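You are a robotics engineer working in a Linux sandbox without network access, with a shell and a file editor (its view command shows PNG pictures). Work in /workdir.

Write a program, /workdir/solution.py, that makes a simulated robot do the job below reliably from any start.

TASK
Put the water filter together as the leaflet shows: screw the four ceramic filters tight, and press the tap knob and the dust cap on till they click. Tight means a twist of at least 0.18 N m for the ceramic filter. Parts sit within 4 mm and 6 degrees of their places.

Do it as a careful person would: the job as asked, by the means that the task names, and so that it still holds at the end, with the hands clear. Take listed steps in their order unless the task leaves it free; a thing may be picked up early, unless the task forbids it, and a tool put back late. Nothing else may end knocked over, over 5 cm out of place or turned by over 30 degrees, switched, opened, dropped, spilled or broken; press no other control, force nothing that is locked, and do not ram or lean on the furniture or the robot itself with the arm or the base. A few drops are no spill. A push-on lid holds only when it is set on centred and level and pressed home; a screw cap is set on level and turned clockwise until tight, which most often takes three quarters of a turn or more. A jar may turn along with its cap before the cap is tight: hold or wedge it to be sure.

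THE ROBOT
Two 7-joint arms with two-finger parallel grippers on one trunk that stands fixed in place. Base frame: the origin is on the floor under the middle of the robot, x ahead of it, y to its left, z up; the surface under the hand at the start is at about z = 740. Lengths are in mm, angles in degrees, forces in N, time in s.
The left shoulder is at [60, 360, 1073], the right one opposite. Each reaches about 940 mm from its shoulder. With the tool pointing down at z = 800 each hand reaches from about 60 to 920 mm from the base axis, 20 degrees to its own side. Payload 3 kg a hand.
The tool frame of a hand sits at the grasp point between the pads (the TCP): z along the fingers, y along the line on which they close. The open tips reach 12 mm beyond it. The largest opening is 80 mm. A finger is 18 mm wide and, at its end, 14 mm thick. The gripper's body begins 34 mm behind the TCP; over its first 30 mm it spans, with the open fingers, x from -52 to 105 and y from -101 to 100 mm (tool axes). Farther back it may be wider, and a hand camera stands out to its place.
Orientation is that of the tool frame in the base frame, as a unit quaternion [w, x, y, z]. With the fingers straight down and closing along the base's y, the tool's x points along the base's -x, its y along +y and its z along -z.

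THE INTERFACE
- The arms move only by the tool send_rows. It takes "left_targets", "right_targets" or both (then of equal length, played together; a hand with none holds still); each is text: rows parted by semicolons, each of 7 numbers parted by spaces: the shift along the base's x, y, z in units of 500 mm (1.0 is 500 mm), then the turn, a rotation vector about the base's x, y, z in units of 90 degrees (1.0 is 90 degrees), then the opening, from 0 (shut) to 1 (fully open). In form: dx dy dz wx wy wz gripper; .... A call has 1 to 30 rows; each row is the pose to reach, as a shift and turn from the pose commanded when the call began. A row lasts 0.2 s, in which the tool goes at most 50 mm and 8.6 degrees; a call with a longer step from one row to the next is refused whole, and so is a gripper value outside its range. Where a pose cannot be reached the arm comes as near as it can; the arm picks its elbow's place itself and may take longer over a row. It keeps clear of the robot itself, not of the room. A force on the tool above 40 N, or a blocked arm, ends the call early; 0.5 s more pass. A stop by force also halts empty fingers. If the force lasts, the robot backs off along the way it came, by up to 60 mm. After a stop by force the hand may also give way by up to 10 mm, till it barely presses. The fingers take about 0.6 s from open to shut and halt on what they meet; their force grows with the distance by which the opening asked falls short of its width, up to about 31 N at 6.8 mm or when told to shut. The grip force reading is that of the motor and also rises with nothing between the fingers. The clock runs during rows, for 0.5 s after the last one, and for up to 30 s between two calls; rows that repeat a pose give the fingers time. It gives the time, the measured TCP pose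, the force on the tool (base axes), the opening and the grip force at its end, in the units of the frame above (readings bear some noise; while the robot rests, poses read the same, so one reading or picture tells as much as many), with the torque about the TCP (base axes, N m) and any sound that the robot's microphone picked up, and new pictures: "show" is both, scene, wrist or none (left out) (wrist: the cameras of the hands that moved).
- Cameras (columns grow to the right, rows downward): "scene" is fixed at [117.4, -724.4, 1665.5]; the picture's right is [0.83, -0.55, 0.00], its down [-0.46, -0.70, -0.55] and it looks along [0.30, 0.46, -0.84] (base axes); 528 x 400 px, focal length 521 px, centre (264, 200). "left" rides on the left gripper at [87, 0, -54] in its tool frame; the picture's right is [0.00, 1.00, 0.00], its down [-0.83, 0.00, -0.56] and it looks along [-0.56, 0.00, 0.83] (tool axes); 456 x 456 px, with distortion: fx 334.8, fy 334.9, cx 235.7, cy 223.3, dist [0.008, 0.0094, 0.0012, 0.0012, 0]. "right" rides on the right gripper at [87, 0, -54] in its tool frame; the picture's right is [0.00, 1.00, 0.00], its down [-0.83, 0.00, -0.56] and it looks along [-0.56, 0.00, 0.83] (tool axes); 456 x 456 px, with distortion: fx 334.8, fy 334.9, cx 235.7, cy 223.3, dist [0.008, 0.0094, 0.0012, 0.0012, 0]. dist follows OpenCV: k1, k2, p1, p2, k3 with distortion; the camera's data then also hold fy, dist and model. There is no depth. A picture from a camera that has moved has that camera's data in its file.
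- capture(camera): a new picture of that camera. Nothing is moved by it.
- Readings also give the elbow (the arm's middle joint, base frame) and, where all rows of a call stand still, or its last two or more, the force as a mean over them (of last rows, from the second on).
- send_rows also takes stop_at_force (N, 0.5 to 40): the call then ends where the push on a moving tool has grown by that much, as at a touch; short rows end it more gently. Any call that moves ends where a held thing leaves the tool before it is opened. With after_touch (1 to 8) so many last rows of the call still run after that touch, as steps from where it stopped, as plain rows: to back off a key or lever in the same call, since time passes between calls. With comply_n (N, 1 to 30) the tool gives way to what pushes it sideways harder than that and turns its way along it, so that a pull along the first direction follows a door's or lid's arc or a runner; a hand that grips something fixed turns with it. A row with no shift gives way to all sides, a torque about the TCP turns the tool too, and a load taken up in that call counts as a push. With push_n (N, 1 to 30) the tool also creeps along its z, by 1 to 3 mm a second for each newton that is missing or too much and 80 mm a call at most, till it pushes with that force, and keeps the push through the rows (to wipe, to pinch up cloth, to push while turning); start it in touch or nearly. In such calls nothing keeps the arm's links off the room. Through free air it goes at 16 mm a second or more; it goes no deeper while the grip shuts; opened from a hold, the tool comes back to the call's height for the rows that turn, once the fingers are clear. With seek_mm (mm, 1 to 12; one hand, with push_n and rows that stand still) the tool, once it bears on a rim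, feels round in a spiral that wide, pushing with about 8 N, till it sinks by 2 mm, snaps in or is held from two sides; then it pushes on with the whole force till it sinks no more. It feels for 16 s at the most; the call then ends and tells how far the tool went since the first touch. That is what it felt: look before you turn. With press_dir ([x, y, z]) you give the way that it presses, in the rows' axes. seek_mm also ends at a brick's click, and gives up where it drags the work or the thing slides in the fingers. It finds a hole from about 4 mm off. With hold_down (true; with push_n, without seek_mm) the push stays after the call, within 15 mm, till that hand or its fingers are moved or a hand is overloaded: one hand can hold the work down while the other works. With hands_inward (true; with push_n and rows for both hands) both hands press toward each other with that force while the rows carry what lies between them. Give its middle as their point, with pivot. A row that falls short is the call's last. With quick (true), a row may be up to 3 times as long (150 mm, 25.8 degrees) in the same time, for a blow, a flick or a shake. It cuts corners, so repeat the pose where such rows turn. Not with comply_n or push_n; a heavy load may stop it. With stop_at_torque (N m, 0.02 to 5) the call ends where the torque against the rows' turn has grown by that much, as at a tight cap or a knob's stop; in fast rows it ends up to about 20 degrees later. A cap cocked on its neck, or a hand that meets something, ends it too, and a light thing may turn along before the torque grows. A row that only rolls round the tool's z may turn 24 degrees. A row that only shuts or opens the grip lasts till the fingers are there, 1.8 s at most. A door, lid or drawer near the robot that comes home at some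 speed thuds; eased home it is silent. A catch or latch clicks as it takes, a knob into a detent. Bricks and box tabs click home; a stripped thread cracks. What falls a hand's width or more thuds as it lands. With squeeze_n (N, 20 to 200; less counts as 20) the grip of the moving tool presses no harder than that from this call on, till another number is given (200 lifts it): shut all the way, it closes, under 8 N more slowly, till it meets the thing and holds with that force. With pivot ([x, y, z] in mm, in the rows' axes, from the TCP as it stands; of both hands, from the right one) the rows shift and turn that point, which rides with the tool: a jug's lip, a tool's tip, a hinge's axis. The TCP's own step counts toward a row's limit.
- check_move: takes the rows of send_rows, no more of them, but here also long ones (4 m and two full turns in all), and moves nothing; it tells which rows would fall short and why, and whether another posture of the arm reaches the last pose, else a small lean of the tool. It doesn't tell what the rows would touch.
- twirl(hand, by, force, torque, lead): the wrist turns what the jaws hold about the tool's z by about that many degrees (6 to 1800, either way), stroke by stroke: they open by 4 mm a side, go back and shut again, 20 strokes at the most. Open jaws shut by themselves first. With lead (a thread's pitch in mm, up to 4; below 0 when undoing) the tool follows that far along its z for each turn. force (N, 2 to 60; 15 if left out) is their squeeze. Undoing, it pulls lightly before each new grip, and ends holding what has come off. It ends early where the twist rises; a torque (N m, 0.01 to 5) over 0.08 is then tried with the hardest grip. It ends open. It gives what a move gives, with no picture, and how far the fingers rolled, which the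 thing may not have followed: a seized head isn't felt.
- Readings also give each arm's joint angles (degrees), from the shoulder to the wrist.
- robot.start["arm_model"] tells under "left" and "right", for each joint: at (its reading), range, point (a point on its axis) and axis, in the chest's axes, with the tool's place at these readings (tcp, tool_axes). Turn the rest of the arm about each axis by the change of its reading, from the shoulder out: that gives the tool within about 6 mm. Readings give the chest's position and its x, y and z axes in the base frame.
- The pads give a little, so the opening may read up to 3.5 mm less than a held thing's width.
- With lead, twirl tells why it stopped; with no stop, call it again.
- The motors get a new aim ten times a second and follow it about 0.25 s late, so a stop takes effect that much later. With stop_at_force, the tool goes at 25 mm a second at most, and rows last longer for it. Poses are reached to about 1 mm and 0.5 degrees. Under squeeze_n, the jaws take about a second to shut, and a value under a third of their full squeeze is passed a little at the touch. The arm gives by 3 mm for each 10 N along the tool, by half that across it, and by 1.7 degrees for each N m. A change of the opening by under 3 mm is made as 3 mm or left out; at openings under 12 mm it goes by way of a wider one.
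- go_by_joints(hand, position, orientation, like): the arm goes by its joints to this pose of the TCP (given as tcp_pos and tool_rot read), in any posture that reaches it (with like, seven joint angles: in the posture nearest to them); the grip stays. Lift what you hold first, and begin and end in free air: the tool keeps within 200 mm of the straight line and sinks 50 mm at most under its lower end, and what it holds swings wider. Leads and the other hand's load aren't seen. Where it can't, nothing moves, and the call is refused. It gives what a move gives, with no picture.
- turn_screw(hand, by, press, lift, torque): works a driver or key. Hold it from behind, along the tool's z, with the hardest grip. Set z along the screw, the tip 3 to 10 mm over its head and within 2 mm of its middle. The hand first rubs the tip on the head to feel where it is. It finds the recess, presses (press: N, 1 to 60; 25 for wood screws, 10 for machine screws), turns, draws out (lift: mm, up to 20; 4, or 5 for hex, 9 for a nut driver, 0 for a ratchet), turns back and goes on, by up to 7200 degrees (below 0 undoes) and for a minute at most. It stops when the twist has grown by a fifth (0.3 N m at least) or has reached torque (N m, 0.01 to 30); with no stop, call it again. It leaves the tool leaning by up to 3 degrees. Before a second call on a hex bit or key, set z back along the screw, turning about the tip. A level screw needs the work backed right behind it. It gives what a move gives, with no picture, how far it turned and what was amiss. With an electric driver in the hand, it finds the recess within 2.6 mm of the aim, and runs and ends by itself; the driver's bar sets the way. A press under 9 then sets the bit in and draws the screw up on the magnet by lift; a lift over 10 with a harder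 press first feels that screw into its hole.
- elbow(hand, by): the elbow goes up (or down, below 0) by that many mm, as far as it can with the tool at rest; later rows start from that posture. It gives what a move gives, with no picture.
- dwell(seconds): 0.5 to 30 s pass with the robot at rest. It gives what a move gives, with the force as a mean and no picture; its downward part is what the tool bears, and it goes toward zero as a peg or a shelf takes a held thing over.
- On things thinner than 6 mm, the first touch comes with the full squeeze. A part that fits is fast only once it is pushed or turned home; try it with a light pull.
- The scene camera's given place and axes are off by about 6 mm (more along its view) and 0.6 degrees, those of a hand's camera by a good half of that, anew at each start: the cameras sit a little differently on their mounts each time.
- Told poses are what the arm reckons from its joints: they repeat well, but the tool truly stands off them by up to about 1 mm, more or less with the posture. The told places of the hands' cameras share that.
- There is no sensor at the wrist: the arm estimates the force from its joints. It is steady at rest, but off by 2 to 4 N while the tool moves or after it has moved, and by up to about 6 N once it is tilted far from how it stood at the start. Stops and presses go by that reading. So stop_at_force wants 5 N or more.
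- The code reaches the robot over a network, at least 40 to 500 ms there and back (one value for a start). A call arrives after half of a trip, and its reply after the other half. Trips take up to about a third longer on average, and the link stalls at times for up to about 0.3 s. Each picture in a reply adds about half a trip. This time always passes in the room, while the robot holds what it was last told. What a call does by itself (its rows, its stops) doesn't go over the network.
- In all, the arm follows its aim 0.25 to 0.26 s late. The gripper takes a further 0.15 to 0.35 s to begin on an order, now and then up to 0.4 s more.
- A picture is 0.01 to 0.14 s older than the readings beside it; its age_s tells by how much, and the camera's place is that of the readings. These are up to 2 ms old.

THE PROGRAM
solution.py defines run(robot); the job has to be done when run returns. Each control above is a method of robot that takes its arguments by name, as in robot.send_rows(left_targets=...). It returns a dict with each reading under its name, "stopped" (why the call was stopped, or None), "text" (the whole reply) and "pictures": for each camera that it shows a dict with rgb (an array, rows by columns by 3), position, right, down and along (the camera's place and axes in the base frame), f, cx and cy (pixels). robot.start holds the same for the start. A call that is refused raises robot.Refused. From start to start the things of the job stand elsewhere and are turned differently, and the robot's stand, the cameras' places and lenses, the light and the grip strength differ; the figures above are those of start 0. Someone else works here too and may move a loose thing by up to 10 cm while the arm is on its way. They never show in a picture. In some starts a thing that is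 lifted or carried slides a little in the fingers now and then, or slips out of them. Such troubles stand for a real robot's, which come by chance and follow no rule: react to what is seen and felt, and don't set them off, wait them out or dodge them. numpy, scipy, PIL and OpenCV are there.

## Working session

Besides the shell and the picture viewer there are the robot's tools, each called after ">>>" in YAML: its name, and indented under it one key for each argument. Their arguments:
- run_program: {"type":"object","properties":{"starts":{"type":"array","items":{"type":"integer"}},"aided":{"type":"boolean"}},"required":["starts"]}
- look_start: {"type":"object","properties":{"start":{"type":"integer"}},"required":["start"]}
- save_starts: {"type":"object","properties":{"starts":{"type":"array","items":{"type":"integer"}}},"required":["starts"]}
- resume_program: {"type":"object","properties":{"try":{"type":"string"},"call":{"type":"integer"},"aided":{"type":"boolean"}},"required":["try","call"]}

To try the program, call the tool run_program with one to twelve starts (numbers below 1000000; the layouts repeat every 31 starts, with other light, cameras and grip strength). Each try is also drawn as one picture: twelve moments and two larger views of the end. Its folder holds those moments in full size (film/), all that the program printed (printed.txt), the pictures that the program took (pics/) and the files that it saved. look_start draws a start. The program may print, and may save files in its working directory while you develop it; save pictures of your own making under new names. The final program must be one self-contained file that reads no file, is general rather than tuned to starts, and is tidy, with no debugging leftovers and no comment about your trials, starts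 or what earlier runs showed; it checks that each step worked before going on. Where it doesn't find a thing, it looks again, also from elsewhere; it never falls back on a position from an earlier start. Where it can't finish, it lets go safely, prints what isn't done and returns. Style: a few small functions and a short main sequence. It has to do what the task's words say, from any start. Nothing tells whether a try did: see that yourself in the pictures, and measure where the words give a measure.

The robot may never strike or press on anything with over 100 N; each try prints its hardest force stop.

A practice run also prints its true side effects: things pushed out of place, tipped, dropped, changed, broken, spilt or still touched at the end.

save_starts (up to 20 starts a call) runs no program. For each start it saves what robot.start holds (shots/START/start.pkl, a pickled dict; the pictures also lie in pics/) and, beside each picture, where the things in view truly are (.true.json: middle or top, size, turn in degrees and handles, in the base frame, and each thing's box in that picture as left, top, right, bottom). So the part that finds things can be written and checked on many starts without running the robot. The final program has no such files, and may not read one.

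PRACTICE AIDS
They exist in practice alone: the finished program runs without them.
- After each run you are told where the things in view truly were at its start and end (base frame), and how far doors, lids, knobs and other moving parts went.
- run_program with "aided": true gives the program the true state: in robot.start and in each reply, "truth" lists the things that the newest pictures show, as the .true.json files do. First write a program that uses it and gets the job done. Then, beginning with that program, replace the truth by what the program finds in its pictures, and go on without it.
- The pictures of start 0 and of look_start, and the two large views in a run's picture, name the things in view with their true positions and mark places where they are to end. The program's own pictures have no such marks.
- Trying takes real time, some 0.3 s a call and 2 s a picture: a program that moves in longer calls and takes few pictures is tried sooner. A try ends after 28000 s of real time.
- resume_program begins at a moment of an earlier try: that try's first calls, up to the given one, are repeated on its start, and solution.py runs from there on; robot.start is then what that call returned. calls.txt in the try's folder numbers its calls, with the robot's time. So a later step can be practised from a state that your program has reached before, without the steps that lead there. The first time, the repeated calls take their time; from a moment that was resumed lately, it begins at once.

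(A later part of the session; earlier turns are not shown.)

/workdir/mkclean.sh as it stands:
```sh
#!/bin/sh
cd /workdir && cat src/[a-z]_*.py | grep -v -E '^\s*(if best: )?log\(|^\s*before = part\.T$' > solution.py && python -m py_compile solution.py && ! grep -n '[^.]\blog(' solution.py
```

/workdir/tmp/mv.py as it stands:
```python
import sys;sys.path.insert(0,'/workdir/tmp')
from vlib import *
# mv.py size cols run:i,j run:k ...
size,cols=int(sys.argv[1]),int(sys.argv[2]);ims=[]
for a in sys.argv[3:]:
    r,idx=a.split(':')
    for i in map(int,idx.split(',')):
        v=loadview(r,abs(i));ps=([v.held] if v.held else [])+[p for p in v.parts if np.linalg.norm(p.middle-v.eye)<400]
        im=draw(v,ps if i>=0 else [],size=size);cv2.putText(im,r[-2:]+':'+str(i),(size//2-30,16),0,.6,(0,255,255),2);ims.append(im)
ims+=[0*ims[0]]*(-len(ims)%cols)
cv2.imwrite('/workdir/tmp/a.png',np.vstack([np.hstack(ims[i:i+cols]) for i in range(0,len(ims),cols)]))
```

>>> run_program:
  starts: [270,272,273,274,275,276]
  aided: true

```text
start 270: the program ran to its end; ended at 1956 s after 959 calls; force stops 1, the hardest at 40 N; side effects: none; picture: runs/039_start270/film.png
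truly, at the start (base frame, mm): steel filter tank middle [523.0, -30.0, 819.0], turned -90.0 degrees; black cartridge middle [475.0, -238.0, 789.0], turned -93.0 degrees; beige cartridge middle [359.0, -43.0, 789.0], turned 123.0 degrees; blue filter plate middle [635.0, 152.0, 769.0], turned 79.0 degrees; red rubber washer middle [537.0, -467.0, 753.0], turned 156.0 degrees; red rubber washer middle [541.0, -520.0, 744.0], turned -86.0 degrees; red rubber washer middle [382.0, -468.0, 753.0], turned 0.0 degrees; red rubber washer middle [584.0, -139.0, 753.0], turned -137.0 degrees; clear upper tank middle [660.0, 363.0, 797.0], turned 148.0 degrees; blue filter lid middle [392.0, 260.0, 762.0], turned -90.0 degrees; white filler cup middle [421.0, 123.0, 762.0], turned -3.0 degrees; yellow felt plug middle [519.0, 509.0, 757.0], turned 33.0 degrees; red tap knob middle [510.0, -180.0, 762.0], turned -9.0 degrees; ceramic filter middle [687.0, -100.0, 760.0], turned -78.0 degrees; ceramic filter middle [321.0, -108.0, 767.0], turned 116.0 degrees; ceramic filter middle [477.0, -610.0, 759.0], turned -83.0 degrees
truly, at the end (base frame, mm): steel filter tank middle [478.0, -76.0, 819.0], turned -84.0 degrees; blue filter plate middle [495.0, -76.0, 902.0], turned 5.0 degrees; red rubber washer middle [467.0, -108.0, 897.0], turned -156.0 degrees; red rubber washer middle [522.0, -44.0, 897.0], turned 13.0 degrees; red rubber washer middle [462.0, -48.0, 897.0], turned 108.0 degrees; red rubber washer middle [527.0, -103.0, 897.0], turned -132.0 degrees; clear upper tank middle [497.0, -75.0, 942.0], turned 79.0 degrees; blue filter lid middle [496.0, -76.0, 997.0], turned 169.0 degrees; white filler cup middle [495.0, -75.0, 1010.0], turned -13.0 degrees;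 yellow felt plug middle [496.0, -75.0, 1018.0], turned -31.0 degrees; red tap knob middle [398.0, -84.0, 831.0], turned -134.0 degrees; ceramic filter middle [528.0, -103.0, 941.0], turned 14.0 degrees; ceramic filter middle [468.0, -108.0, 941.0], turned 124.0 degrees; ceramic filter middle [523.0, -43.0, 941.0], turned -139.0 degrees; ceramic filter middle [463.0, -49.0, 941.0], turned 96.0 degrees; black dust cap middle [495.0, -75.0, 1034.0], turned -143.0 degrees
Trouble: the right arm was stopped: stopped (right hand): the force on the tool passed its limit at 40 N (the readings are from after the stop); the commanded pose is now the measured one
Trouble: the hand did not get to the filter
The water filter is put together.

start 272: the program ran to its end; ended at 1733 s after 898 calls; force stops 1, the hardest at 40 N; side effects: none; picture: runs/039_start272/film.png
truly, at the start (base frame, mm): steel filter tank middle [468.0, 126.0, 819.0], turned -90.0 degrees; black cartridge middle [386.0, -23.0, 789.0], turned -62.0 degrees; beige cartridge middle [308.0, -35.0, 789.0], turned -151.0 degrees; blue filter plate middle [608.0, 321.0, 769.0], turned -10.0 degrees; red rubber washer middle [585.0, -372.0, 744.0], turned 41.0 degrees; red rubber washer middle [484.0, -338.0, 751.0], turned -121.0 degrees; red rubber washer middle [275.0, 24.0, 753.0], turned 176.0 degrees; red rubber washer middle [399.0, -353.0, 744.0], turned -156.0 degrees; clear upper tank middle [559.0, 548.0, 797.0], turned -40.0 degrees; blue filter lid middle [336.0, 415.0, 762.0], turned -90.0 degrees; white filler cup middle [301.0, 289.0, 762.0], turned 13.0 degrees; yellow felt plug middle [314.0, 622.0, 756.0], turned -5.0 degrees; red tap knob middle [254.0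, -190.0, 762.0], turned -93.0 degrees; ceramic filter middle [404.0, -298.0, 767.0], turned -13.0 degrees; ceramic filter middle [318.0, -135.0, 767.0], turned 140.0 degrees; ceramic filter middle [359.0, -236.0, 767.0], turned 103.0 degrees
truly, at the end (base frame, mm): steel filter tank middle [466.0, 129.0, 819.0], turned -92.0 degrees; blue filter plate middle [485.0, 128.0, 902.0], turned -92.0 degrees; red rubber washer middle [516.0, 156.0, 897.0], turned 99.0 degrees; red rubber washer middle [513.0, 96.0, 897.0], turned 143.0 degrees; red rubber washer middle [454.0, 98.0, 897.0], turned -66.0 degrees; clear upper tank middle [484.0, 126.0, 942.0], turned -71.0 degrees; blue filter lid middle [484.0, 126.0, 997.0], turned -136.0 degrees; white filler cup middle [484.0, 127.0, 1010.0], turned 27.0 degrees; red tap knob middle [386.0, 132.0, 831.0], turned -167.0 degrees; ceramic filter middle [516.0, 157.0, 941.0], turned -115.0 degrees; ceramic filter middle [453.0, 99.0, 941.0], turned -113.0 degrees; ceramic filter middle [456.0, 159.0, 941.0], turned -124.0 degrees; ceramic filter middle [513.0, 97.0, 941.0], turned -114.0 degrees; black dust cap middle [484.0, 127.0, 1034.0], turned -30.0 degrees; green painted board middle [426.0, 126.0, 744.0], turned -90.0 degrees
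Trouble: the hand did not get to the washer
Trouble: the plate is not where it was
The water filter is put together.

start 273: the program ran to its end; ended at 1885 s after 923 calls; force stops 0; side effects: none; picture: runs/039_start273/film.png
truly, at the start (base frame, mm): steel filter tank middle [572.0, 20.0, 819.0], turned -90.0 degrees; black cartridge middle [429.0, -278.0, 789.0], turned 59.0 degrees; beige cartridge middle [360.0, -414.0, 789.0], turned 154.0 degrees; blue filter plate middle [668.0, 263.0, 769.0], turned -1.0 degrees; red rubber washer middle [702.0, 21.0, 753.0], turned 49.0 degrees; red rubber washer middle [344.0, -232.0, 750.0], turned -123.0 degrees; red rubber washer middle [419.0, -67.0, 753.0], turned 167.0 degrees; red rubber washer middle [600.0, -503.0, 744.0], turned 126.0 degrees; clear upper tank middle [645.0, 462.0, 797.0], turned -113.0 degrees; blue filter lid middle [439.0, 276.0, 762.0], turned -4.0 degrees; white filler cup middle [375.0, 441.0, 762.0], turned 78.0 degrees; yellow felt plug middle [486.0, 470.0, 766.0], turned -30.0 degrees; red tap knob middle [461.0, -491.0, 753.0], turned -114.0 degrees; ceramic filter middle [684.0, -421.0, 767.0], turned -174.0 degrees; ceramic filter middle [650.0, -139.0, 767.0], turned 60.0 degrees; ceramic filter middle [530.0, -286.0, 767.0], turned -96.0 degrees
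truly, at the end (base frame, mm): steel filter tank middle [570.0, 28.0, 819.0], turned -100.0 degrees; blue filter plate middle [589.0, 26.0, 902.0], turned -10.0 degrees; red rubber washer middle [613.0, -9.0, 897.0], turned 35.0 degrees; red rubber washer middle [554.0, 0.0, 897.0], turned -82.0 degrees; clear upper tank middle [589.0, 24.0, 942.0], turned -169.0 degrees; blue filter lid middle [589.0, 24.0, 997.0], turned -28.0 degrees; white filler cup middle [590.0, 25.0, 1010.0], turned -67.0 degrees; yellow felt plug middle [590.0, 25.0, 1018.0], turned -78.0 degrees; red tap knob middle [491.0, 42.0, 831.0], turned 123.0 degrees; ceramic filter middle [623.0, 50.0, 941.0], turned -40.0 degrees; ceramic filter middle [613.0, -9.0, 941.0], turned -147.0 degrees; ceramic filter middle [564.0, 60.0, 941.0], turned 28.0 degrees; ceramic filter middle [554.0, 1.0, 941.0], turned -121.0 degrees; black dust cap middle [590.0, 25.0, 1034.0], turned 159.0 degrees; green painted board middle [531.0, 21.0, 744.0], turned -90.0 degrees
Trouble: the washer could not be gripped where it was
Trouble: the washer could not be gripped where it was
Trouble: the washer could not be gripped where it was
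The water filter is put together.

start 274: the program ran to its end; ended at 1850 s after 826 calls; force stops 0; side effects: none; picture: runs/039_start274/film.png
truly, at the start (base frame, mm): steel filter tank middle [472.0, 70.0, 819.0], turned -90.0 degrees; black cartridge middle [294.0, -262.0, 789.0], turned -136.0 degrees; beige cartridge middle [357.0, -260.0, 789.0], turned 96.0 degrees; blue filter plate middle [595.0, 258.0, 769.0], turned 100.0 degrees; red rubber washer middle [276.0, -159.0, 753.0], turned 4.0 degrees; red rubber washer middle [478.0, -233.0, 753.0], turned 61.0 degrees; red rubber washer middle [407.0, -49.0, 753.0], turned 93.0 degrees; red rubber washer middle [408.0, -332.0, 753.0], turned 169.0 degrees; clear upper tank middle [581.0, 513.0, 795.0], turned 71.0 degrees; blue filter lid middle [342.0, 360.0, 762.0], turned -90.0 degrees; white filler cup middle [398.0, 491.0, 762.0], turned 98.0 degrees; yellow felt plug middle [326.0, 595.0, 757.0], turned 142.0 degrees; red tap knob middle [363.0, -41.0, 762.0], turned -17.0 degrees; ceramic filter middle [570.0, -337.0, 768.0], turned 99.0 degrees; ceramic filter middle [583.0, -231.0, 768.0], turned -166.0 degrees; ceramic filter middle [462.0, -433.0, 758.0], turned -76.0 degrees
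truly, at the end (base frame, mm): steel filter tank middle [474.0, 78.0, 819.0], turned -94.0 degrees; blue filter plate middle [492.0, 78.0, 902.0], turned 88.0 degrees; red rubber washer middle [460.0, 49.0, 897.0], turned 31.0 degrees; red rubber washer middle [520.0, 48.0, 897.0], turned 89.0 degrees; clear upper tank middle [491.0, 78.0, 942.0], turned 25.0 degrees; blue filter lid middle [491.0, 77.0, 997.0], turned -122.0 degrees; white filler cup middle [492.0, 77.0, 1010.0], turned 35.0 degrees; yellow felt plug middle [493.0, 78.0, 1018.0], turned 66.0 degrees; red tap knob middle [394.0, 83.0, 831.0], turned -175.0 degrees; ceramic filter middle [463.0, 109.0, 941.0], turned -34.0 degrees; ceramic filter middle [523.0, 107.0, 941.0], turned -62.0 degrees; ceramic filter middle [520.0, 47.0, 941.0], turned -106.0 degrees; ceramic filter middle [460.0, 49.0, 941.0], turned -22.0 degrees; black dust cap middle [492.0, 77.0, 1034.0], turned 107.0 degrees; green painted board middle [431.0, 71.0, 744.0], turned -90.0 degrees
The water filter is put together.

start 275: the program ran to its end; ended at 1735 s after 820 calls; force stops 0; side effects: none; picture: runs/039_start275/film.png
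truly, at the start (base frame, mm): steel filter tank middle [672.0, 20.0, 819.0], turned -90.0 degrees; black cartridge middle [731.0, -221.0, 789.0], turned -86.0 degrees; beige cartridge middle [565.0, -283.0, 789.0], turned -153.0 degrees; blue filter plate middle [798.0, 253.0, 769.0], turned 98.0 degrees; red rubber washer middle [552.0, -417.0, 753.0], turned -175.0 degrees; red rubber washer middle [447.0, -54.0, 752.0], turned 133.0 degrees; red rubber washer middle [453.0, -418.0, 753.0], turned 106.0 degrees; red rubber washer middle [795.0, -427.0, 753.0], turned 176.0 degrees; clear upper tank middle [806.0, 454.0, 795.0], turned 77.0 degrees; blue filter lid middle [504.0, 260.0, 762.0], turned -168.0 degrees; white filler cup middle [495.0, 106.0, 762.0], turned 158.0 degrees; yellow felt plug middle [582.0, 535.0, 757.0], turned 74.0 degrees; red tap knob middle [625.0, -326.0, 762.0], turned 152.0 degrees; ceramic filter middle [686.0, -472.0, 758.0], turned 101.0 degrees; ceramic filter middle [455.0, -301.0, 767.0], turned 8.0 degrees; ceramic filter middle [648.0, -192.0, 767.0], turned -14.0 degrees
truly, at the end (base frame, mm): steel filter tank middle [674.0, 22.0, 819.0], turned -91.0 degrees; blue filter plate middle [692.0, 23.0, 902.0], turned 90.0 degrees; red rubber washer middle [662.0, -8.0, 897.0], turned -147.0 degrees; red rubber washer middle [722.0, -7.0, 897.0], turned 77.0 degrees; red rubber washer middle [722.0, 53.0, 897.0], turned -138.0 degrees; clear upper tank middle [693.0, 23.0, 942.0], turned 31.0 degrees; blue filter lid middle [692.0, 22.0, 997.0], turned 177.0 degrees; white filler cup middle [692.0, 21.0, 1010.0], turned 158.0 degrees; yellow felt plug middle [693.0, 21.0, 1018.0], turned 23.0 degrees; red tap knob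 middle [594.0, 23.0, 831.0], turned 138.0 degrees; ceramic filter middle [662.0, 53.0, 941.0], turned -145.0 degrees; ceramic filter middle [722.0, 52.0, 941.0], turned -60.0 degrees; ceramic filter middle [662.0, -7.0, 941.0], turned -119.0 degrees; ceramic filter middle [722.0, -8.0, 941.0], turned -35.0 degrees; black dust cap middle [692.0, 21.0, 1034.0], turned -31.0 degrees; green painted board middle [630.0, 20.0, 744.0], turned -90.0 degrees
The water filter is put together.

start 276: the program ran to its end; ended at 1763 s after 820 calls; force stops 0; side effects: none; picture: runs/039_start276/film.png
truly, at the start (base frame, mm): steel filter tank middle [572.0, 120.0, 819.0], turned -90.0 degrees; black cartridge middle [565.0, -320.0, 789.0], turned -109.0 degrees; beige cartridge middle [467.0, -274.0, 789.0], turned -1.0 degrees; blue filter plate middle [740.0, 297.0, 767.0], turned 94.0 degrees; red rubber washer middle [529.0, 0.0, 753.0], turned -10.0 degrees; red rubber washer middle [576.0, -397.0, 744.0], turned -96.0 degrees; red rubber washer middle [459.0, -418.0, 744.0], turned 148.0 degrees; red rubber washer middle [621.0, -86.0, 753.0], turned -13.0 degrees; clear upper tank middle [701.0, 533.0, 796.0], turned 172.0 degrees; blue filter lid middle [442.0, 410.0, 762.0], turned -90.0 degrees; white filler cup middle [363.0, 103.0, 762.0], turned 105.0 degrees; yellow felt plug middle [492.0, 621.0, 757.0], turned -163.0 degrees; red tap knob middle [435.0, 95.0, 762.0], turned 58.0 degrees; ceramic filter middle [399.0, 175.0, 767.0], turned -29.0 degrees; ceramic filter middle [397.0, -245.0, 767.0], turned 62.0 degrees; ceramic filter middle [686.0, -41.0, 767.0], turned 158.0 degrees
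truly, at the end (base frame, mm): steel filter tank middle [571.0, 127.0, 819.0], turned -94.0 degrees; blue filter plate middle [588.0, 126.0, 902.0], turned 85.0 degrees; red rubber washer middle [616.0, 93.0, 897.0], turned -89.0 degrees; red rubber washer middle [555.0, 99.0, 897.0], turned -5.0 degrees; clear upper tank middle [590.0, 126.0, 942.0], turned 108.0 degrees; blue filter lid middle [590.0, 125.0, 997.0], turned -125.0 degrees; white filler cup middle [589.0, 126.0, 1010.0], turned 129.0 degrees; yellow felt plug middle [590.0, 125.0, 1018.0], turned 125.0 degrees; red tap knob middle [490.0, 133.0, 831.0], turned 149.0 degrees; ceramic filter middle [621.0, 154.0, 941.0], turned -172.0 degrees; ceramic filter middle [561.0, 158.0, 941.0], turned -127.0 degrees; ceramic filter middle [616.0, 94.0, 941.0], turned 66.0 degrees; ceramic filter middle [556.0, 99.0, 941.0], turned 66.0 degrees; black dust cap middle [589.0, 126.0, 1034.0], turned 143.0 degrees; green painted board middle [530.0, 121.0, 744.0], turned -90.0 degrees
The water filter is put together.
```

```bash
cd /workdir; grep -n -B14 -A14 "right arm was stopped" runs/039_start270/log.txt | cut -c1-230; grep -n " base " runs/039_start270/log.txt | cut -c1-120 | head -20
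```

```text
22-v24 139 look knob 0.67 0.73 [ 1.4  1.2 -1.9 -1.8  0.3 -0.4]
23-v25 139 look knob 0.63 0.65 [ 0.1 -1.   2.  -0.5  0.1  0.1]
24- 139 gripped 24.8 25.6 [0.5 0.  0.1]
25-v26 140 grasp knob 0.46 [-0.1 -0.2  0.2  0.   0.  -0. ] opening 24.8
26- 140      truth-est [-0.7  1.   0.8] tilt 90 90
27- 140 put 15.13 False [ 480. -227.  762.] [  8.  15.  12. 146.  -9.  19. -62.]
28-v27 142 grasp knob 0.44 [-0.1 -0.   0.1 -0.   0.  -0. ] opening 24.8
29- 142      truth-est [-0.8  0.5  1. ] tilt 90 90
30- 142 down [ 0.2 -0.8 -0.9 -0.  -0.2  0. ]
31- 145 plan knob [ 480. -210.  762.] 14.92 2.52 right 72.0 [ 20.  13.   8. 138. -27.  41. -40.]
32- 146   REFUSED go_by_joints [127.0, 23.0, -82.0, 136.0, -23.0, 65.0, 61.0] -> [145.0, 70.0, -95.0, 133.0, -2.0, 43.0, 85.0] [437.0, 13.0, 1088.0] the right arm refused: it found no way there; nothing moved
33-v28v29 147 base tank 0.56 [ 1.8 -0.8 -1.  -0.  -0.   0.4]
34- 148 turn [-0.   0.   0.1  0.   0.  -0. ]
35- 148   call 103 go_by_joints {'hand': 'right'} | stopped (right hand): the force on the tool passed its limit at 40 N (the readings are from aft [] [0.2, -0.5, -0.3] [ 480.4 -171.5  861.1]
36: 148 TROUBLE the right arm was stopped: stopped (right hand): the force on the tool passed its limit at 40 N (the readings are from after the stop); the commanded pose is now the measured one
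37-v30v31v32v33 155 base tank 0.15 [-12.4 -11.6  -1.4  -0.   -0.   14. ]
38- 163 tank [-180.  180.   -0.] [0.57 0.61 0.07]
39- 169 == ('knob', 'tank', (98, 0, 64)) wall 526 call 117
40- 171 plan knob [ 479. -210.  762.] 47.54 12.81 right 116.0 [  18.    9.   -6.  147.   59.   33. -132.]
41-v34 172 look knob 0.68 0.68 [-0.1 -0.7 -0.2 -1.4  0.  -1.5]
42-v35 173 look knob 0.72 0.74 [ 0.3  0.6 -0.4  0.  -0.   0.6]
43- 173 gripped 25.0 25.6 [-0.   0.   1.3]
44-v36 173 grasp knob 0.74 [ 0.1 -0.3  0.2 -0.  -0.1 -0.1] opening 25.0
45- 173      truth-est [-1.1  1.   0.8] tilt 90 90
46- 173 put 34.61 False [340.  67. 762.] [  37.   28.   22.  121.  -28.   59. -191.]
47-v37 175 grasp knob 0.71 [ 0.   0.   0.1 -0.  -0.2 -0. ] opening 25.0
48- 175      truth-est [-0.5 -0.3  1.6] tilt 90 90
49- 175 down [-0.5 -0.6 -1.   0.  -0.1 -0. ]
50- 178 plan knob [340.  50. 762.] 44.97 11.4 right 90.0 [ 27.  12.  29. 144. -40.  24.   1.]
4:  36 base tank 0.68 [-0.  -0.   0.1 -0.  -0.  -0. ]
33:v28v29 147 base tank 0.56 [ 1.8 -0.8 -1.  -0.  -0.   0.4]
37:v30v31v32v33 155 base tank 0.15 [-12.4 -11.6  -1.4  -0.   -0.   14. ]
51:v38v39 181 base tank 0.36 [ 0.5 -0.9 -1.2 -0.  -0.  -0.6]
61: 189 base tank 0.3 [ 0.1  0.1 -0.1 -0.  -0.  -0. ]
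66: 192 base tank 0.39 [-6.9  3.4  0.6 -0.  -0.   5.8]
81: 198 base tank 0.68 [-0.5  1.2  0.1  0.  -0.   0.4]
85: 201 base tank 0.52 [ 0.1 -0.1  0.   0.   0.  -0.1]
100: 209 base tank 0.65 [-0.2 -0.4 -0.4  0.   0.   0.2]
104: 212 base tank 0.56 [ 0.   0.1  0.1  0.  -0.  -0.1]
111:v59v60 218 base tank 0.66 [-0.8  0.8  1.1 -0.  -0.  -0.1]
135: 235 base plate 0.58 [ 1.2 -1.1 -1.   0.   0.  -0.3]
139: 238 base plate 0.55 [-0.1 -0.   0.3  0.   0.  -0.3]
153: 244 base plate 0.6 [-0.2 -0.4  0.1  0.   0.   0.1]
157: 246 base plate 0.53 [0.1 0.1 0.1 0.  0.  0. ]
171: 251 base plate 0.58 [-0.2 -0.3 -0.5  0.   0.   0.5]
175: 253 base plate 0.54 [ 0.1  0.1 -0.   0.   0.  -0.2]
189: 260 base plate 0.52 [ 0.5  0.   0.4 -0.   0.   0.2]
193: 263 base plate 0.5 [-0.   0.  -0.  -0.   0.   0.1]
218: 275 base plate 0.6 [-0.7 -0.5 -1.4 -0.  -0.   0.1]
```

```bash
cd /workdir && grep -n -B8 -A6 "TROUBLE" runs/039_start272/log.txt | cut -c1-230; grep -n -B4 -A3 "TROUBLE" runs/039_start273/log.txt | cut -c1-230
```

```text
97- 175 turn [-0.   0.1  0.3 -0.  -0.   0. ]
98- 175 down [-0.   0.   0.6  0.2  0.4  0. ] -0.5
99-v55v56 175 inspect washer 0.9 [-0.  -0.9 -0.1  0.  -0.  -0. ]
100- 175 == ('washer', 'plate', (-30, 30, 11)) wall 597 call 189
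101- 177 plan washer [ 398. -353.  744.] 6.8 6.2 right 12.0 [ 11.  -2. -14. 163.  27.  25.  48.]
102-v57 178 look washer 0.78 0.78 [ 0.   0.8 -0.1 -0.  -0.   0. ]
103-v58 178 look washer 0.8 0.77 [ 0.2  0.  -0.3  0.  -0.  -0. ]
104- 178   call 197 send_rows {'stop_at_force': 10} | stopped in row 13 (right hand): the force on the tool changed by as much as was asked; the comm [] [0.3, -1.3, 2.4] [ 398.8 -355.2  757.7]
105: 178 TROUBLE the hand did not get to the washer
106-v59v60v61v62 183 base plate 0.62 [-0.9  0.1 -1.1  0.  -0.   0.1]
107- 183 turn [ 0.  -0.   0.2  0.  -0.   0. ]
108- 187 == ('washer', 'plate', (-30, 30, 11)) wall 632 call 210
109- 198 plan washer [ 483. -338.  751.] 3.35 2.42 right 0.0 [  6.  13. -17. 142.  50.  46.  19.]
110-v63 199 look washer 0.75 0.81 [ 0.   0.1 -0.1  3.2 -0.4 -0.3]
111-v64 199 look washer 0.8 0.85 [ 0.2  0.1 -0.9 -0.7 -0.5 -0.3]
--
152- 217 put 0.42 True [515.  95. 891.] [ 22.   5.   8. 130.  -1.  45.  -6.]
153-v80 218 grasp washer 0.75 [-0.  -0.   0.1  0.1 -0.   0. ] opening 28.0
154- 218      truth-est [ 0.9 -0.9 -0.3] tilt 1 0
155- 219 base plate 0.65 [ 0.7  0.4  1.6  0.   0.  -0.3]
156- 220 turn [-0.  -0.  -0.2 -0.   0.  -0.1]
157-v81 220 grasp washer 0.76 [-0.  -0.  -0.   0.1  0.   0. ] opening 28.0
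158- 220      truth-est [ 0.4 -0.1 -0.4] tilt 1 0
159- 222 base plate 0.26 [-0.4  0.2  1.1  0.  -0.   0. ]
160: 222 TROUBLE the plate is not where it was
161-v82 223 grasp washer 0.75 [-0.   0.  -0.   0.1 -0.   0. ] opening 28.0
162- 223      truth-est [ 0.4 -0.5 -0.1] tilt 1 0
163- 223 down [ 0.  -0.2  0.3 -0.1  0.  -0.3]
164-v83v84v85v86 231 base plate 0.62 [-0.4  0.2 -1.9 -0.  -0.  -0. ]
165- 231 turn [ 0.   0.1  0.9 -0.   0.  -0. ]
166- 233 == ('washer', 'plate', (30, -30, 11)) wall 807 call 298
135-v69v70 201 inspect washer 0.86 [ 0.6  1.  -0.1 -0.  -0.  -0. ]
136- 201 == ('washer', 'plate', (30, -30, 11)) wall 703 call 246
137- 208 shove washer [704.  20. 751.] 40.48 left [707.  57. 761.] [707. -18. 761.]
138- 209   call 252 send_rows {'stop_at_force': 12} | stopped in row 3 (left hand): the force on the tool changed by as much as was asked; the comman [] [0.2, -1.1, 0.1] [708.5  52.2 763.8]
139: 209 TROUBLE the washer could not be gripped where it was
140-v71v72v73v74 215 base plate 0.45 [-0.  -0.4 -0.9 -0.  -0.   0. ]
141- 216 turn [ 0.1  0.   0.3 -0.  -0.  -0.1]
142- 223 == ('washer', 'plate', (30, -30, 11)) wall 758 call 267
143- 230 shove washer [701.   1. 753.] 71.55 left [704.  41. 763.] [704.  16. 763.]
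144- 231   call 275 send_rows {'stop_at_force': 12} | stopped in row 4 (left hand): the force on the tool changed by as much as was asked; the comman [] [-3.1, -0.7, 0.1] [706.3  36.8 765.1]
145: 231 TROUBLE the washer could not be gripped where it was
146-v75v76v77v78 238 base plate 0.51 [0.4 0.1 0.1 0.  0.  0. ]
147- 238 turn [ 0.  -0.  -0.4  0.   0.   0. ]
148- 239 == ('washer', 'plate', (30, -30, 11)) wall 808 call 289
149- 246 shove washer [701.   2. 753.] 70.94 left [704.  42. 763.] [704.  17. 763.]
150- 247   call 296 send_rows {'stop_at_force': 12} | stopped in row 2 (left hand): the force on the tool changed by as much as was asked; the comman [] [-2.0, -0.4, 1.6] [705.7  42.2 765.5]
151: 247 TROUBLE the washer could not be gripped where it was
152-v79v80v81v82 253 base plate 0.49 [-0.2 -0.2 -0.3 -0.  -0.  -0. ]
153- 253 turn [ 0.   0.1 -0.3 -0.  -0.  -0.1]
154-v83v84v85v86v87v88v89v90v91v92 267 base plate 0.67 [-0.4 -0.4  0.9  0.   0.   0.1]
```

```bash
cd /workdir && sed -n 95,108p runs/039_start270/calls.txt; ls runs/039_start270/film | head -20; python tmp/mv.py 400 4 039_start270:27,28,29,30 ; sed -n 50,82p runs/039_start270/log.txt | cut -c1-200
```

```text
95 210.4 s send_rows
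96 210.6 s capture
97 213.6 s send_rows
98 215.5 s go_by_joints
99 217.3 s go_by_joints
100 219.1 s go_by_joints
101 221.0 s go_by_joints
102 222.9 s go_by_joints
103 224.7 s go_by_joints
104 225.9 s send_rows
105 227.3 s send_rows
106 229.8 s send_rows
107 233.0 s go_by_joints
108 235.0 s go_by_joints
00_0s.png
01_36s.png
02_134s.png
03_194s.png
04_316s.png
05_437s.png
06_675s.png
07_928s.png
08_1151s.png
09_1357s.png
10_1683s.png
11_1956s.png
 178 plan knob [340.  50. 762.] 44.97 11.4 right 90.0 [ 27.  12.  29. 144. -40.  24.   1.]
v38v39 181 base tank 0.36 [ 0.5 -0.9 -1.2 -0.  -0.  -0.6]
 181 turn [ 0.  -0.1  0.6  0.  -0.   0. ]
v40 183 look knob 0.71 0.76 [ 0.4 -0.7 -1.9 -1.6  0.  -0.9]
v41 184 look knob 0.67 0.64 [-0.1 -0.4  1.5  1.6 -0.   0.3]
 184 gripped 25.0 25.6 [ 0.5 -0.  -0.1]
v42 184 grasp knob 0.59 [-0.1 -0.1  0.2  0.   0.   0. ] opening 24.8
 184      truth-est [-1.4  0.6  0.5] tilt 90 90
 184 put 34.39 True [404. -79. 812.] [-49.  47.  60. 164. 148.  76. -39.]
v43 187 grasp knob 0.63 [ 0.1  0.1  0.1 -0.   0.  -0. ] opening 24.8
 187      truth-est [-0.3  0.6 -0.1] tilt 1 0
 189 base tank 0.3 [ 0.1  0.1 -0.1 -0.  -0.  -0. ]
 189 turn [ 0.  -0.1  0.7  0.  -0.   0. ]
 189   call 169 send_rows {'stop_at_force': 10} | stopped in row 2 (right hand): the force on the tool changed by as much as was asked; the comma [] [-4.6, 0.0, -1.0] [396.4 -85.1 878.8]
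v44 189 grasp knob 0.62 [-0.  -0.   0.1  0.   0.  -0. ] opening 24.8
 189      truth-est [-0.6  0.4  0.4] tilt 1 0
 192 base tank 0.39 [-6.9  3.4  0.6 -0.  -0.   5.8]
 193 turn [-0.  -0.1  0.1  0.  -0.  -0. ]
 193   call 173 send_rows {'stop_at_force': 10} | stopped in row 15 (right hand): the force on the tool changed by as much as was asked; the comm [] [-1.2, -1.2, 0.3] [392.  -90.9 842.3]
 193 down [-0.3 -0.   2.6 -0.  -0.1  0.1] 0.3
 193   call 174 send_rows {'stop_at_force': 26} | stopped in row 10 (right hand): the force on the tool changed by as much as was asked; the comm ['heard: snap'] [-1.0, 0.6, 0.2] [392.  -91.3 840.5]
 193 == ('beige', 'tank', (0, 32, 50)) wall 647 call 176
 194 plan beige [359. -42. 789.] 3.95 2.81 right 0.0 [ 30.  -3.  17. 149.   2.  34.  27.]
v45 196 look beige 0.62 0.62 [ 0.5 -0.9  0.1  0.   0.   0. ]
v46 196 look beige 0.61 0.59 [ 0.1 -0.1  0.   0.   0.   0. ]
 196 gripped 17.5 18 [ 0.3  0.  -0.5]
v47 197 grasp beige 0.7 [-0.3 -0.  -2.5 -0.1 -0.2 -0. ] opening 17.5
 197      truth-est [-0.4  0.4 -2.8] tilt 0 0
 197 put 0.52 True [ 498. -109.  798.] [ 22.  -0.   8. 133.   0.  47.   7.]
v48 198 grasp beige 0.63 [-0.  -0.  -0.2  0.  -0.   0. ] opening 17.5
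 198      truth-est [-0.4  0.3 -3.2] tilt 0 0
 198 base tank 0.68 [-0.5  1.2  0.1  0.  -0.   0.4]
 199 turn [-0.   0.   0.3 -0.  -0.   0. ]
```

View /workdir/tmp/a.png

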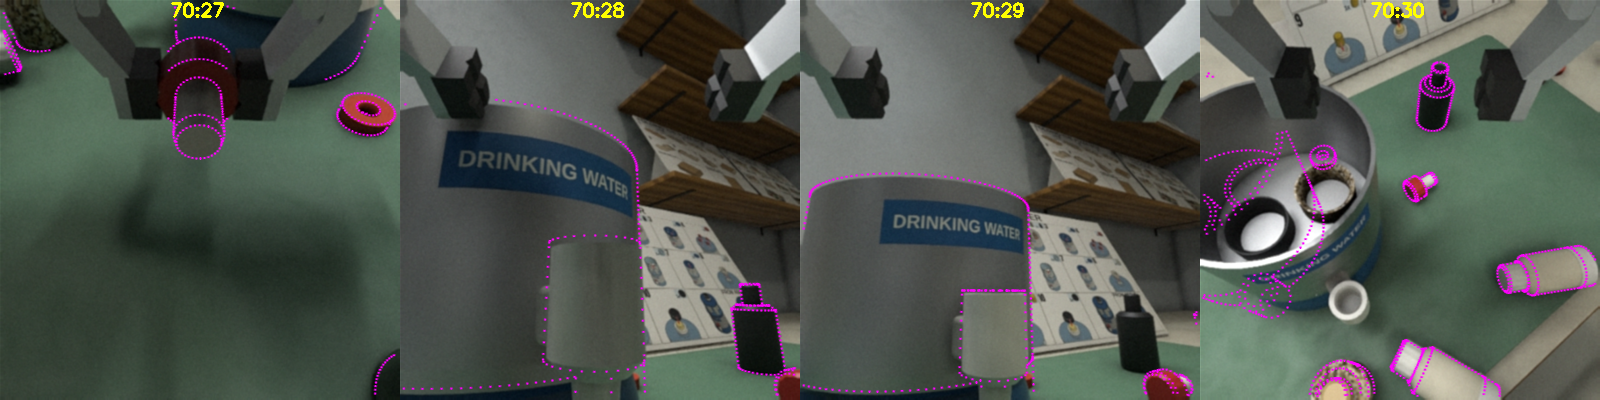

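```bash
cd /workdir && cat src/c_vision.py src/d_arm.py
```

```text
# ---------------------------------------------------------------- seeing

# In the frame of a hand's camera as it should sit: the TCP, and the point midway between the two pads.
TCP, PADS = np.array([0, 42.2, 92.7]), np.array([0, 39.1, 92.2])
PAD_SPACING = 88


def box_corners(xs, ys, zs):
    return np.array(list(itertools.product(xs, ys, zs)), float)


def camera_pose(picture):
    axes = np.transpose([picture["right"], picture["down"], picture["along"]])
    return pose(picture["position"], Rotation.from_matrix(axes).as_matrix())


def some(count, *arrays):
    """At most so many rows of the arrays, evenly picked."""
    picked = np.unique(np.linspace(0, len(arrays[0]) - 1, min(count, len(arrays[0]))).astype(int))
    return [array[picked] for array in arrays]


def sectors(directions):
    """Which of eight directions in the picture each of these is nearest to."""
    return np.round(np.arctan2(directions[:, 1], directions[:, 0]) * 8 / np.pi).astype(int) % 8


class Camera:
    """A hand's camera: where it sees the pads, how it is tilted on its mount, and the gains that give
    the bright table its usual colour."""

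    def __init__(self, picture):
        pixels = picture["rgb"].reshape(-1, 3).astype(float)
        bright = pixels[pixels.sum(1) >= np.percentile(pixels.sum(1), 75)]
        self.pads, self.tilt, self.gains = PADS, np.zeros(3), np.float32([167, 165, 152] / np.median(bright, axis=0))

    def find_pads(self, views):
        """Finds the black pads of the wide open fingers, which all the views show in the same place."""
        brightness = np.percentile([view.image.mean(2) for view in views], 75, axis=0)
        slopes = (np.dstack(np.indices(brightness.shape)[::-1]) - views[0].centre) / views[0].focal
        found = []
        for x, y, z in PADS + np.outer([-0.5, 0.5], PAD_SPACING * X):
            near = np.linalg.norm(slopes - (x / z, y / z), axis=2) < 0.22
            labels = ndimage.label(near & (brightness < 1.8 * np.percentile(brightness[near], 12)))[0]
            found.append(slopes[ndimage.binary_fill_holes(labels == np.bincount(labels[labels > 0]).argmax())].mean(0))
        self.pads = np.r_[np.mean(found, axis=0), 1] * PAD_SPACING / np.linalg.norm(found[1] - found[0])


class View:
    """A picture from a hand's camera, freed of distortion and colour cast."""

    def __init__(self, picture, camera, tool, opening):
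        self.camera, self.told, self.covers = camera, camera_pose(picture), []  # covers: what only this view has in it
        self.focal = np.array([picture["f"], picture.get("fy", picture["f"])])
        self.centre = np.array([picture["cx"], picture["cy"]])
        lens = np.array([[self.focal[0], 0, self.centre[0]], [0, self.focal[1], self.centre[1]], [0, 0, 1]])
        self.size = picture["rgb"].shape[1::-1]
        maps = cv2.initUndistortRectifyMap(lens, np.array(picture.get("dist", [0] * 5), float), None, lens, self.size, cv2.CV_32F)
        sharp = cv2.remap(picture["rgb"] * camera.gains, *maps, cv2.INTER_CUBIC, borderMode=cv2.BORDER_REPLICATE)
        self.image = cv2.GaussianBlur(np.maximum(sharp, 0), (0, 0), 0.6)
        self.free = np.zeros(self.size[::-1], np.uint8)
        self.free[4:-4, 4:-4] = 1
        for side in (-1, 1):
            tip = box_corners((-11, 11), side * (opening / 2 + np.array([-1.5, 16])), (-11, 14))
            root = box_corners((-12, 12), side * (opening / 2 + np.array([5, 29])), (-40, -22))
            corners = self.project(carry(tool, np.r_[tip, root]))
            cv2.fillConvexPoly(self.free, cv2.convexHull(corners.round().astype(np.int32)), 0)

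    @property
    def axes(self):
        return self.told[:3, :3] @ turn(self.camera.tilt, 1)

    @property
    def eye(self):
        return carry(self.told, PADS) - self.axes @ self.camera.pads

    def evened(self):
        """The same view with most of its light and shade taken out."""
        view = copy.copy(self)
        view.image = self.image * (110 / (self.image.mean(2, keepdims=True) + 10)) ** 0.7
        vars(view).pop("nearby_edges", None)
        return view

    @cached_property
    def colours(self):
        """For each colour, how well each pixel matches it."""
        smooth = cv2.GaussianBlur(self.image, (0, 0), 1.2)
        red, green, blue = np.moveaxis(np.log(smooth + 8), 2, 0)
        values = np.dstack([red - green, blue - green, smooth.mean(2)])
        return np.float16([1 / (1 + (((values - c[:3]) / c[3:]) ** 2).sum(2) ** 4) for c in np.float32(list(COLOURS.values()))])

    @cached_property
    def nearby_edges(self):
        """For each of eight directions, whether an edge across it lies near each pixel."""
        smooth = cv2.GaussianBlur(self.image, (0, 0), 0.9)
        down, right = np.gradient(smooth, axis=(0, 1))
        slopes = np.array([np.linalg.norm(np.cos(a) * right + np.sin(a) * down, axis=2) for a in np.arange(8) * np.pi / 8])
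        strength = np.clip(slopes / (smooth.mean(2) + 40) / 0.05 - 0.3, 0, 1) * (slopes / (slopes.max(0) + 1e-6)) ** 6
        near = np.array([cv2.blur(cv2.dilate(np.float32(layer), np.ones((3, 3))), (3, 3)) for layer in strength])
        return np.float16(np.maximum(near - 0.5 * np.roll(near, 4, 0), 0))

    def hints(self, shape, points):
        """Whether a telling colour of the shape and an edge are seen within its radius of each point."""
        reach = shape.radius * self.focal[0] / np.linalg.norm(points - self.eye, axis=1) + 3
        marks = self.colours[shape.telling].max(0) > 0.6, self.nearby_edges.max(0) > 0.5
        return np.all([cv2.distanceTransform(np.uint8(~mark), cv2.DIST_L2, 3)[self.cells(points)] < reach for mark in marks], axis=0)

    def project(self, points):
        local = (points - self.eye) @ self.axes
        return local[..., :2] / np.maximum(local[..., 2:], 1) * self.focal + self.centre

    def rays(self, pixels):
        return unit(np.c_[(pixels - self.centre) / self.focal, np.ones(len(pixels))]) @ self.axes.T

    def cells(self, points):
        """The rows and columns at which the points are seen."""
        column, row = np.moveaxis(np.clip(self.project(points) + 0.5, 0, np.subtract(self.size, 1)).astype(int), -1, 0)
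        return row, column

    def sees(self, points, things):
        """Whether each point is in the picture, near enough to be measured and hidden by none of the things."""
        seen = (self.free[self.cells(points)] > 0) & (np.linalg.norm(points - self.eye, axis=1) < 650)
        for thing in [*things, *self.covers]:
            seen[seen] = ~thing.hides(points[seen], self.eye)
        return seen

    def outline(self, part, step):
        """The part's outline, as far as it does not hide it itself: points, the directions across it
        in the picture, and weights."""
        eye = carry(inverse(part.T), self.eye)
        points, tangents, normals, weights = part.shape.outline(eye, step)
        seen = ~part.shape.hides(points + 0.15 * normals, eye)
        points, ahead = carry(part.T, (points + 0.02 * normals)[seen]), carry(part.T, (points + 0.02 * normals + 0.1 * tangents)[seen])
        return points, unit(self.project(ahead) - self.project(points))[:, ::-1] * [1, -1], weights[seen]

    def skin(self, part, count):
        """Points of the part's surface that face the camera, and their colours' numbers."""
        shape, eye = part.shape, carry(inverse(part.T), self.eye)
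        facing = ((unit(eye - shape.skin) * shape.normals).sum(1) > 0.4) & (shape.colours >= 0)
        points, colours = some(3 * count, (shape.skin + 0.3 * shape.normals)[facing], shape.colours[facing])
        seen = ~shape.hides(points, eye)
        return some(count, carry(part.T, points[seen]), colours[seen])

    def edges(self, part, others, window):
        """For the part's visible outline: its points, their directions across it in the picture, the
        offsets to the nearest clear edge along these, the points' weights and those edges' strength."""
        step = np.clip(np.linalg.norm(part.middle - self.eye) / 100, 1.2, 4) * (1.5 if part.shape.radius > 50 else 1)
        points, across, weights = self.outline(part, step)
        seen = self.sees(points + unit(self.eye - points), others)
        points, across, weights = points[seen], across[seen], weights[seen]
        if not len(points):
            return points, across, *np.zeros((3, 0))
        pixels, along = self.project(points), across[:, ::-1] * [1, -1]
        offsets = np.arange(-window - 1, window + 1.1, 0.5)
        lines = [np.float32(pixels[:, None] + side * along[:, None] + offsets[:, None] * across[:, None]) for side in (-1.3, 0, 1.3)]
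        profile = sum(cv2.remap(self.image, line, None, cv2.INTER_CUBIC) for line in lines) / 3
        slope = np.linalg.norm(profile[:, 2:] - profile[:, :-2], axis=2)
        left, middle, right = slope[:, :-2], slope[:, 1:-1], slope[:, 2:]
        contrast = middle / (profile[:, 2:-2].mean(2) + 40)
        strength = np.clip(contrast / 0.08 - 0.25, 0, 1) * (middle >= np.maximum(left, right))
        merit = (strength + np.minimum(contrast, 0.4) * (strength > 0)) * np.exp(-(offsets[2:-2] / window) ** 2)
        best = np.arange(len(points)), merit.argmax(1)
        fraction = 0.25 * (left[best] - right[best]) / np.minimum(left[best] - 2 * middle[best] + right[best], -1e-6)
        return points, across, offsets[2:-2][best[1]] + np.clip(fraction, -0.5, 0.5), weights, strength[best]


def fit(part, frame, slack, views, others, windows, guess=np.zeros(6), calibrate=False):
    """Moves the part, first by the guess, then till its outline lies on the pictures' edges. slack tells how far it
    is expected to shift along and turn about the frame's axes. With calibrate, the camera's tilt is fitted too.
    The part may look a little stouter or slimmer than its shape."""
    start, camera = inverse(frame) @ part.T, views[0].camera
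    slack, state = np.r_[slack, 0.4, 0.4, 0.4, 0.01], np.r_[guess, camera.tilt * calibrate, 0]
    part.T = frame @ moved(pose(), state[:3], state[3:6]) @ start
    for window in windows:
        rows, offsets, weights = [], [], []
        for view in views:
            points, across, offset, weight, strength = view.edges(part, others, window)
            local, pull = (points - view.eye) @ view.axes, across * view.focal
            pull = np.c_[pull, -(pull * local[:, :2]).sum(1) / local[:, 2]] / local[:, 2:]
            lever, in_frame = carry(inverse(frame), points) - state[:3], pull @ view.axes.T @ frame[:3, :3]
            stouter = (carry(inverse(part.T), points) * (pull @ view.axes.T @ part.T[:3, :3]))[:, :2].sum(1)
            rows.append(np.c_[in_frame, np.radians(np.c_[np.cross(lever, in_frame), np.cross(pull, local - camera.pads) * calibrate]), stouter])
            offsets.append(offset)
            weights.append(weight * strength)
        J, offset, weight = np.concatenate(rows), np.concatenate(offsets), np.concatenate(weights)
        change = np.zeros(10)
        for width in (1, 0.6, 0.4, 0.3, 0.3):
            trust = 0.6 * weight / max(1, window / 3) ** 2 / (1 + ((J @ change - offset) / (width * window)) ** 2) ** 2
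            change = np.linalg.solve(J.T * trust @ J + np.diag(slack ** -2.0), J.T @ (trust * offset) - state / slack ** 2)
        state[:9] += change[:9]
        part.T = frame @ moved(pose(), state[:3], state[3:6]) @ start
        if calibrate:
            camera.tilt = state[6:9].copy()


def agreement(part, views, others=()):
    """The share of the part's visible outline that lies on edges."""
    offset, weight, strength = np.concatenate([view.edges(part, others, 1.5)[2:] for view in views], axis=1)
    return (weight * strength * np.exp(-offset ** 2)).sum() / (weight.sum() + 8)


def grade(part, views, others=()):
    """The agreement, less if the part lacks its colours. Close views don't count for these, as the hand shades them."""
    matches = []
    for view in views:
        if np.linalg.norm(view.eye - part.middle) > 230:
            points, colours = view.skin(part, 60)
            matches.append(view.colours[colours, *view.cells(points)][view.sees(points, others)])
    colour = np.concatenate([*matches, np.zeros(3)]).mean() if matches else 1
    return agreement(part, views, others) * min(1, colour / 0.7)


def refine(part, views, others, frame, likely, slack, wide, tries=8, margin=0.06):
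    """Fits the part near its likely pose, and more widely round its present one in case that fits better by
    the margin. Gives the grade."""
    start, results, chance = part.T, [], np.random.default_rng(0)
    for attempt in range(2 + tries):
        part.T, room = (likely, slack) if attempt < 2 else (start, wide)
        guess = chance.normal(size=6) * room * (0.7 if attempt > 3 else 0)
        fit(part, frame, room, views, others, ((3, 2, 1.5, 1.5), (8, 5, 3, 2, 1.5))[attempt % 2], guess)
        results.append((grade(part, views, others) - margin * (attempt > 1), part.T))
        best, part.T = max(results, key=lambda result: result[0])
        if attempt and (best > 0.8 - margin or best < 0.08 and attempt > 2):
            break
    return best


def track(part, views, others, pivot, shift, yaw):
    """Finds an upright part again that may have slid by up to shift and turned about the pivot by up to yaw.
    Gives the agreement."""
    shifts, yaws = box_corners(*[np.arange(-shift, shift + 1, 1.5)] * 2, (0, -1.5, 1.5)), np.arange(-yaw, yaw + 1, 2 if shift else 1)
    turns, matches = [moved(pivot, 0, degrees * Z) @ inverse(pivot) for degrees in yaws], np.zeros((len(yaws), len(shifts)))
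    for view in views:
        points, across, weights = view.outline(part, 4)
        seen = view.sees(points + unit(view.eye - points), others)
        points, directions, weights = some(250, points[seen], sectors(across[seen]), weights[seen])
        for change, match in zip(turns, matches):
            cells = view.cells(carry(change, points) + shifts[:, None])
            match += (view.nearby_edges[directions, *cells] * weights * view.free[cells]).sum(1)
    start, changes, results = part.T, [np.eye(4)], []
    for _ in range(4):
        i, j = np.unravel_index(matches.argmax(), matches.shape)
        changes.append(pose(shifts[j]) @ turns[i])
        matches[np.ix_(np.abs(yaws - yaws[i]) < 2 + 9 * shift, np.linalg.norm((shifts - shifts[j])[:, :2], axis=1) < 2)] = 0
    for change in changes:
        part.T = change @ start
        fit(part, change @ pivot, [0.2 + shift / 6] * 2 + [1.5, 0.01, 0.01, 0.01 + yaw / 6], views, others, (5, 3, 2, 1.5))
        results.append((agreement(part, views, others), part.T))
    best, part.T = max(results, key=lambda result: result[0] + 0.02 * (result is results[0]))
    return best


def rough_grades(part, shifts, views, seen):
    """A quick grade for the part moved by each of the shifts; seen tells for each view which of them it shows."""
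    edge, outline, match, skin = np.zeros((4, len(shifts)))
    for view, shown in zip(views, seen):
        shown = shown & (edge * match >= 0.13 * outline * skin - 8)
        if not shown.any():
            continue
        points, across, weights = some(48, *view.outline(part, max(5, part.shape.radius / 4)))
        cells = view.cells(points + shifts[shown, None])
        weights = weights * view.free[cells]
        edge[shown] += (view.nearby_edges[sectors(across), *cells] * weights).sum(1)
        outline[shown] += weights.sum(1)
        points, colours = view.skin(part, 14)
        cells = view.cells(points + shifts[shown, None])
        match[shown] += (view.colours[colours, *cells] * view.free[cells]).sum(1)
        skin[shown] += view.free[cells].sum(1)
    return edge / (outline + 20) * match / (skin + 6)

# ---------------------------------------------------------------- the arms

def spheres(radius, xs, ys, zs):
    return [(x, y, z, radius) for x in xs for y in ys for z in zs]


DOWN = np.diag([-1.0, 1.0, -1.0])
FINGER = np.array(spheres(3, (-6, 0, 6), (3, 7, 11), (9, 3, -3, -8)) + [(0, 12, -15, 9), (0, 17, -23, 9), (0, 17, -30, 10)])
PALM = np.array(spheres(10, (-9, 9), np.linspace(-91, 91, 15), (-44,)) + spheres(22, (0,), np.linspace(-80, 80, 9), (-62, -85))
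                + spheres(11, (-41,), (-7, 7), (-51, -62, -73)) + spheres(46, (0,), (0,), (-145, -185, -225))
                + [(90, 0, -61, 23), (65, 0, -73, 10), (45, 0, -83, 10), (0, -65, -122, 28), (0, 80, -112, 20)])


def hand_spheres(opening):
    finger = FINGER + [0, opening / 2, 0, 0]
    return np.r_[finger, finger * [1, -1, 1, 1], PALM]


def placed(poses, balls):
    """The spheres (x, y, z, radius), carried by each of the poses."""
    centres = balls[:, :3] @ poses[:, :3, :3].transpose(0, 2, 1) + poses[:, None, :3, 3]
    return np.dstack([centres, np.broadcast_to(balls[:, 3], centres.shape[:2])])


class Linkage:
    """Kinematics of one arm, for many postures (joint angles in degrees) at once."""
    REST, EASY = np.array([10, 5, 0, 115, 0, 60, -45]), np.array([90, 70, 60, 70, 90, 80, 200])

    def __init__(self, start, side):
        model, chest = start["arm_model"][side], pose(start["chest position"], np.transpose(start["chest axes"]))
        self.zero, (self.low, self.high) = np.array(model["at"]), np.transpose(model["range"])
        self.points, self.axes = carry(chest, model["point"]), unit(model["axis"] @ chest[:3, :3].T)
        self.tool = chest @ pose(model["tcp"], Rotation.from_matrix(np.transpose(model["tool_axes"])).as_matrix())

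    def forward(self, q):
        T, points, axes = np.tile(np.eye(4), (len(q), 1, 1)), [], []
        for point, axis, change in zip(self.points, self.axes, (q - self.zero).T):
            points.append(T[:, :3, :3] @ point + T[:, :3, 3])
            axes.append(T[:, :3, :3] @ axis)
            T[:, :3, :3] = T[:, :3, :3] @ turn(np.outer(change, axis), 1)
            T[:, :3, 3] = points[-1] - T[:, :3, :3] @ point
        return T @ self.tool, np.stack(points, 1), np.stack(axes, 1)

    def overrun(self, q):
        """How far, in tens of degrees, each joint is into the last stretch before a limit."""
        return (np.maximum(q - self.high + 25, 0) + np.minimum(q - self.low - 25, 0)) / 10

    def strain(self, q):
        straight, flipped = np.maximum(60 - q[:, 3], 0) / 15, np.maximum(np.abs(q[:, 4]) - 80, 0) / 15
        return (((q - self.REST) / self.EASY) ** 2 + self.overrun(q) ** 2).sum(1) + straight ** 2 + flipped ** 2

    def solve(self, goals, q, relax=0, steps=14):
        """Postures near q that reach the goals, and whether they do. The first steps also relax the posture."""
        for step in range(relax + steps):
            T, points, axes = self.forward(q)
            spin = Rotation.from_matrix(goals[:, :3, :3] @ T[:, :3, :3].transpose(0, 2, 1)).as_rotvec()
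            error = np.c_[(goals[:, :3, 3] - T[:, :3, 3]) / 300, spin][:, :, None]
            J = np.dstack([np.cross(axes, T[:, None, :3, 3] - points) / 300, axes]).transpose(0, 2, 1)
            pull = -0.04 * (step < relax) * (100 * (q - self.REST) / self.EASY ** 2 + 2 * self.overrun(q))[:, :, None]
            share = J.transpose(0, 2, 1) / (1 + self.overrun(q) ** 4)[:, :, None]
            change = (pull + share @ np.linalg.solve(J @ share + 5e-4 * np.eye(6), error - J @ pull))[:, :, 0]
            change *= np.minimum(1, 0.5 / (np.abs(change).max(1, keepdims=True) + 1e-9))
            q = np.clip(q + np.degrees(change), self.low + 6, self.high - 6)
        return q, np.linalg.norm(error[:, :, 0], axis=1) < 3e-3

    def postures(self, goals):
        """For each goal, several postures that reach it, and their strain (infinite where none does)."""
        seeds = np.array([[15, 15, j3, 115, j5, 50, j7] for j3, j5 in ((0, 0), (20, -80), (-20, 80)) for j7 in (-130, 40)])
        q, reached = self.solve(np.repeat(goals, len(seeds), 0), np.tile(seeds, (len(goals), 1)), relax=24, steps=8)
        return q.reshape(len(goals), -1, 7), np.where(reached, self.strain(q), np.inf).reshape(len(goals), -1)

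    def spheres(self, q):
        """Spheres that cover the forearm and the wrist."""
        _, points, axes = self.forward(q)
        elbow, wrist, across = points[:, 3], points[:, 4], axes[:, 5]
        centres = [elbow + (wrist - elbow) * part for part in (0, 0.25, 0.5, 0.75)]
        centres += [wrist + across * 70, wrist - across * 25, wrist + across * 60 + (elbow - wrist) * 0.25]
        return np.dstack([np.stack(centres, 1), np.tile([80, 75, 65, 55, 58, 58, 55], (len(q), 1))])
```

```bash
cd /workdir && ./mkclean.sh; (python -m pyflakes solution.py 2>&1 || true) | head; wc solution.py; awk 'length>150' solution.py | wc -l; awk '{ if (length>m) m=length } END {print m}' solution.py
```

```text
72:# Middle and reach of each colour in log(red / green), log(blue / green) and brightness.
python3.13: No module named pyflakes
 1692 11526 90872 solution.py
1
153
```

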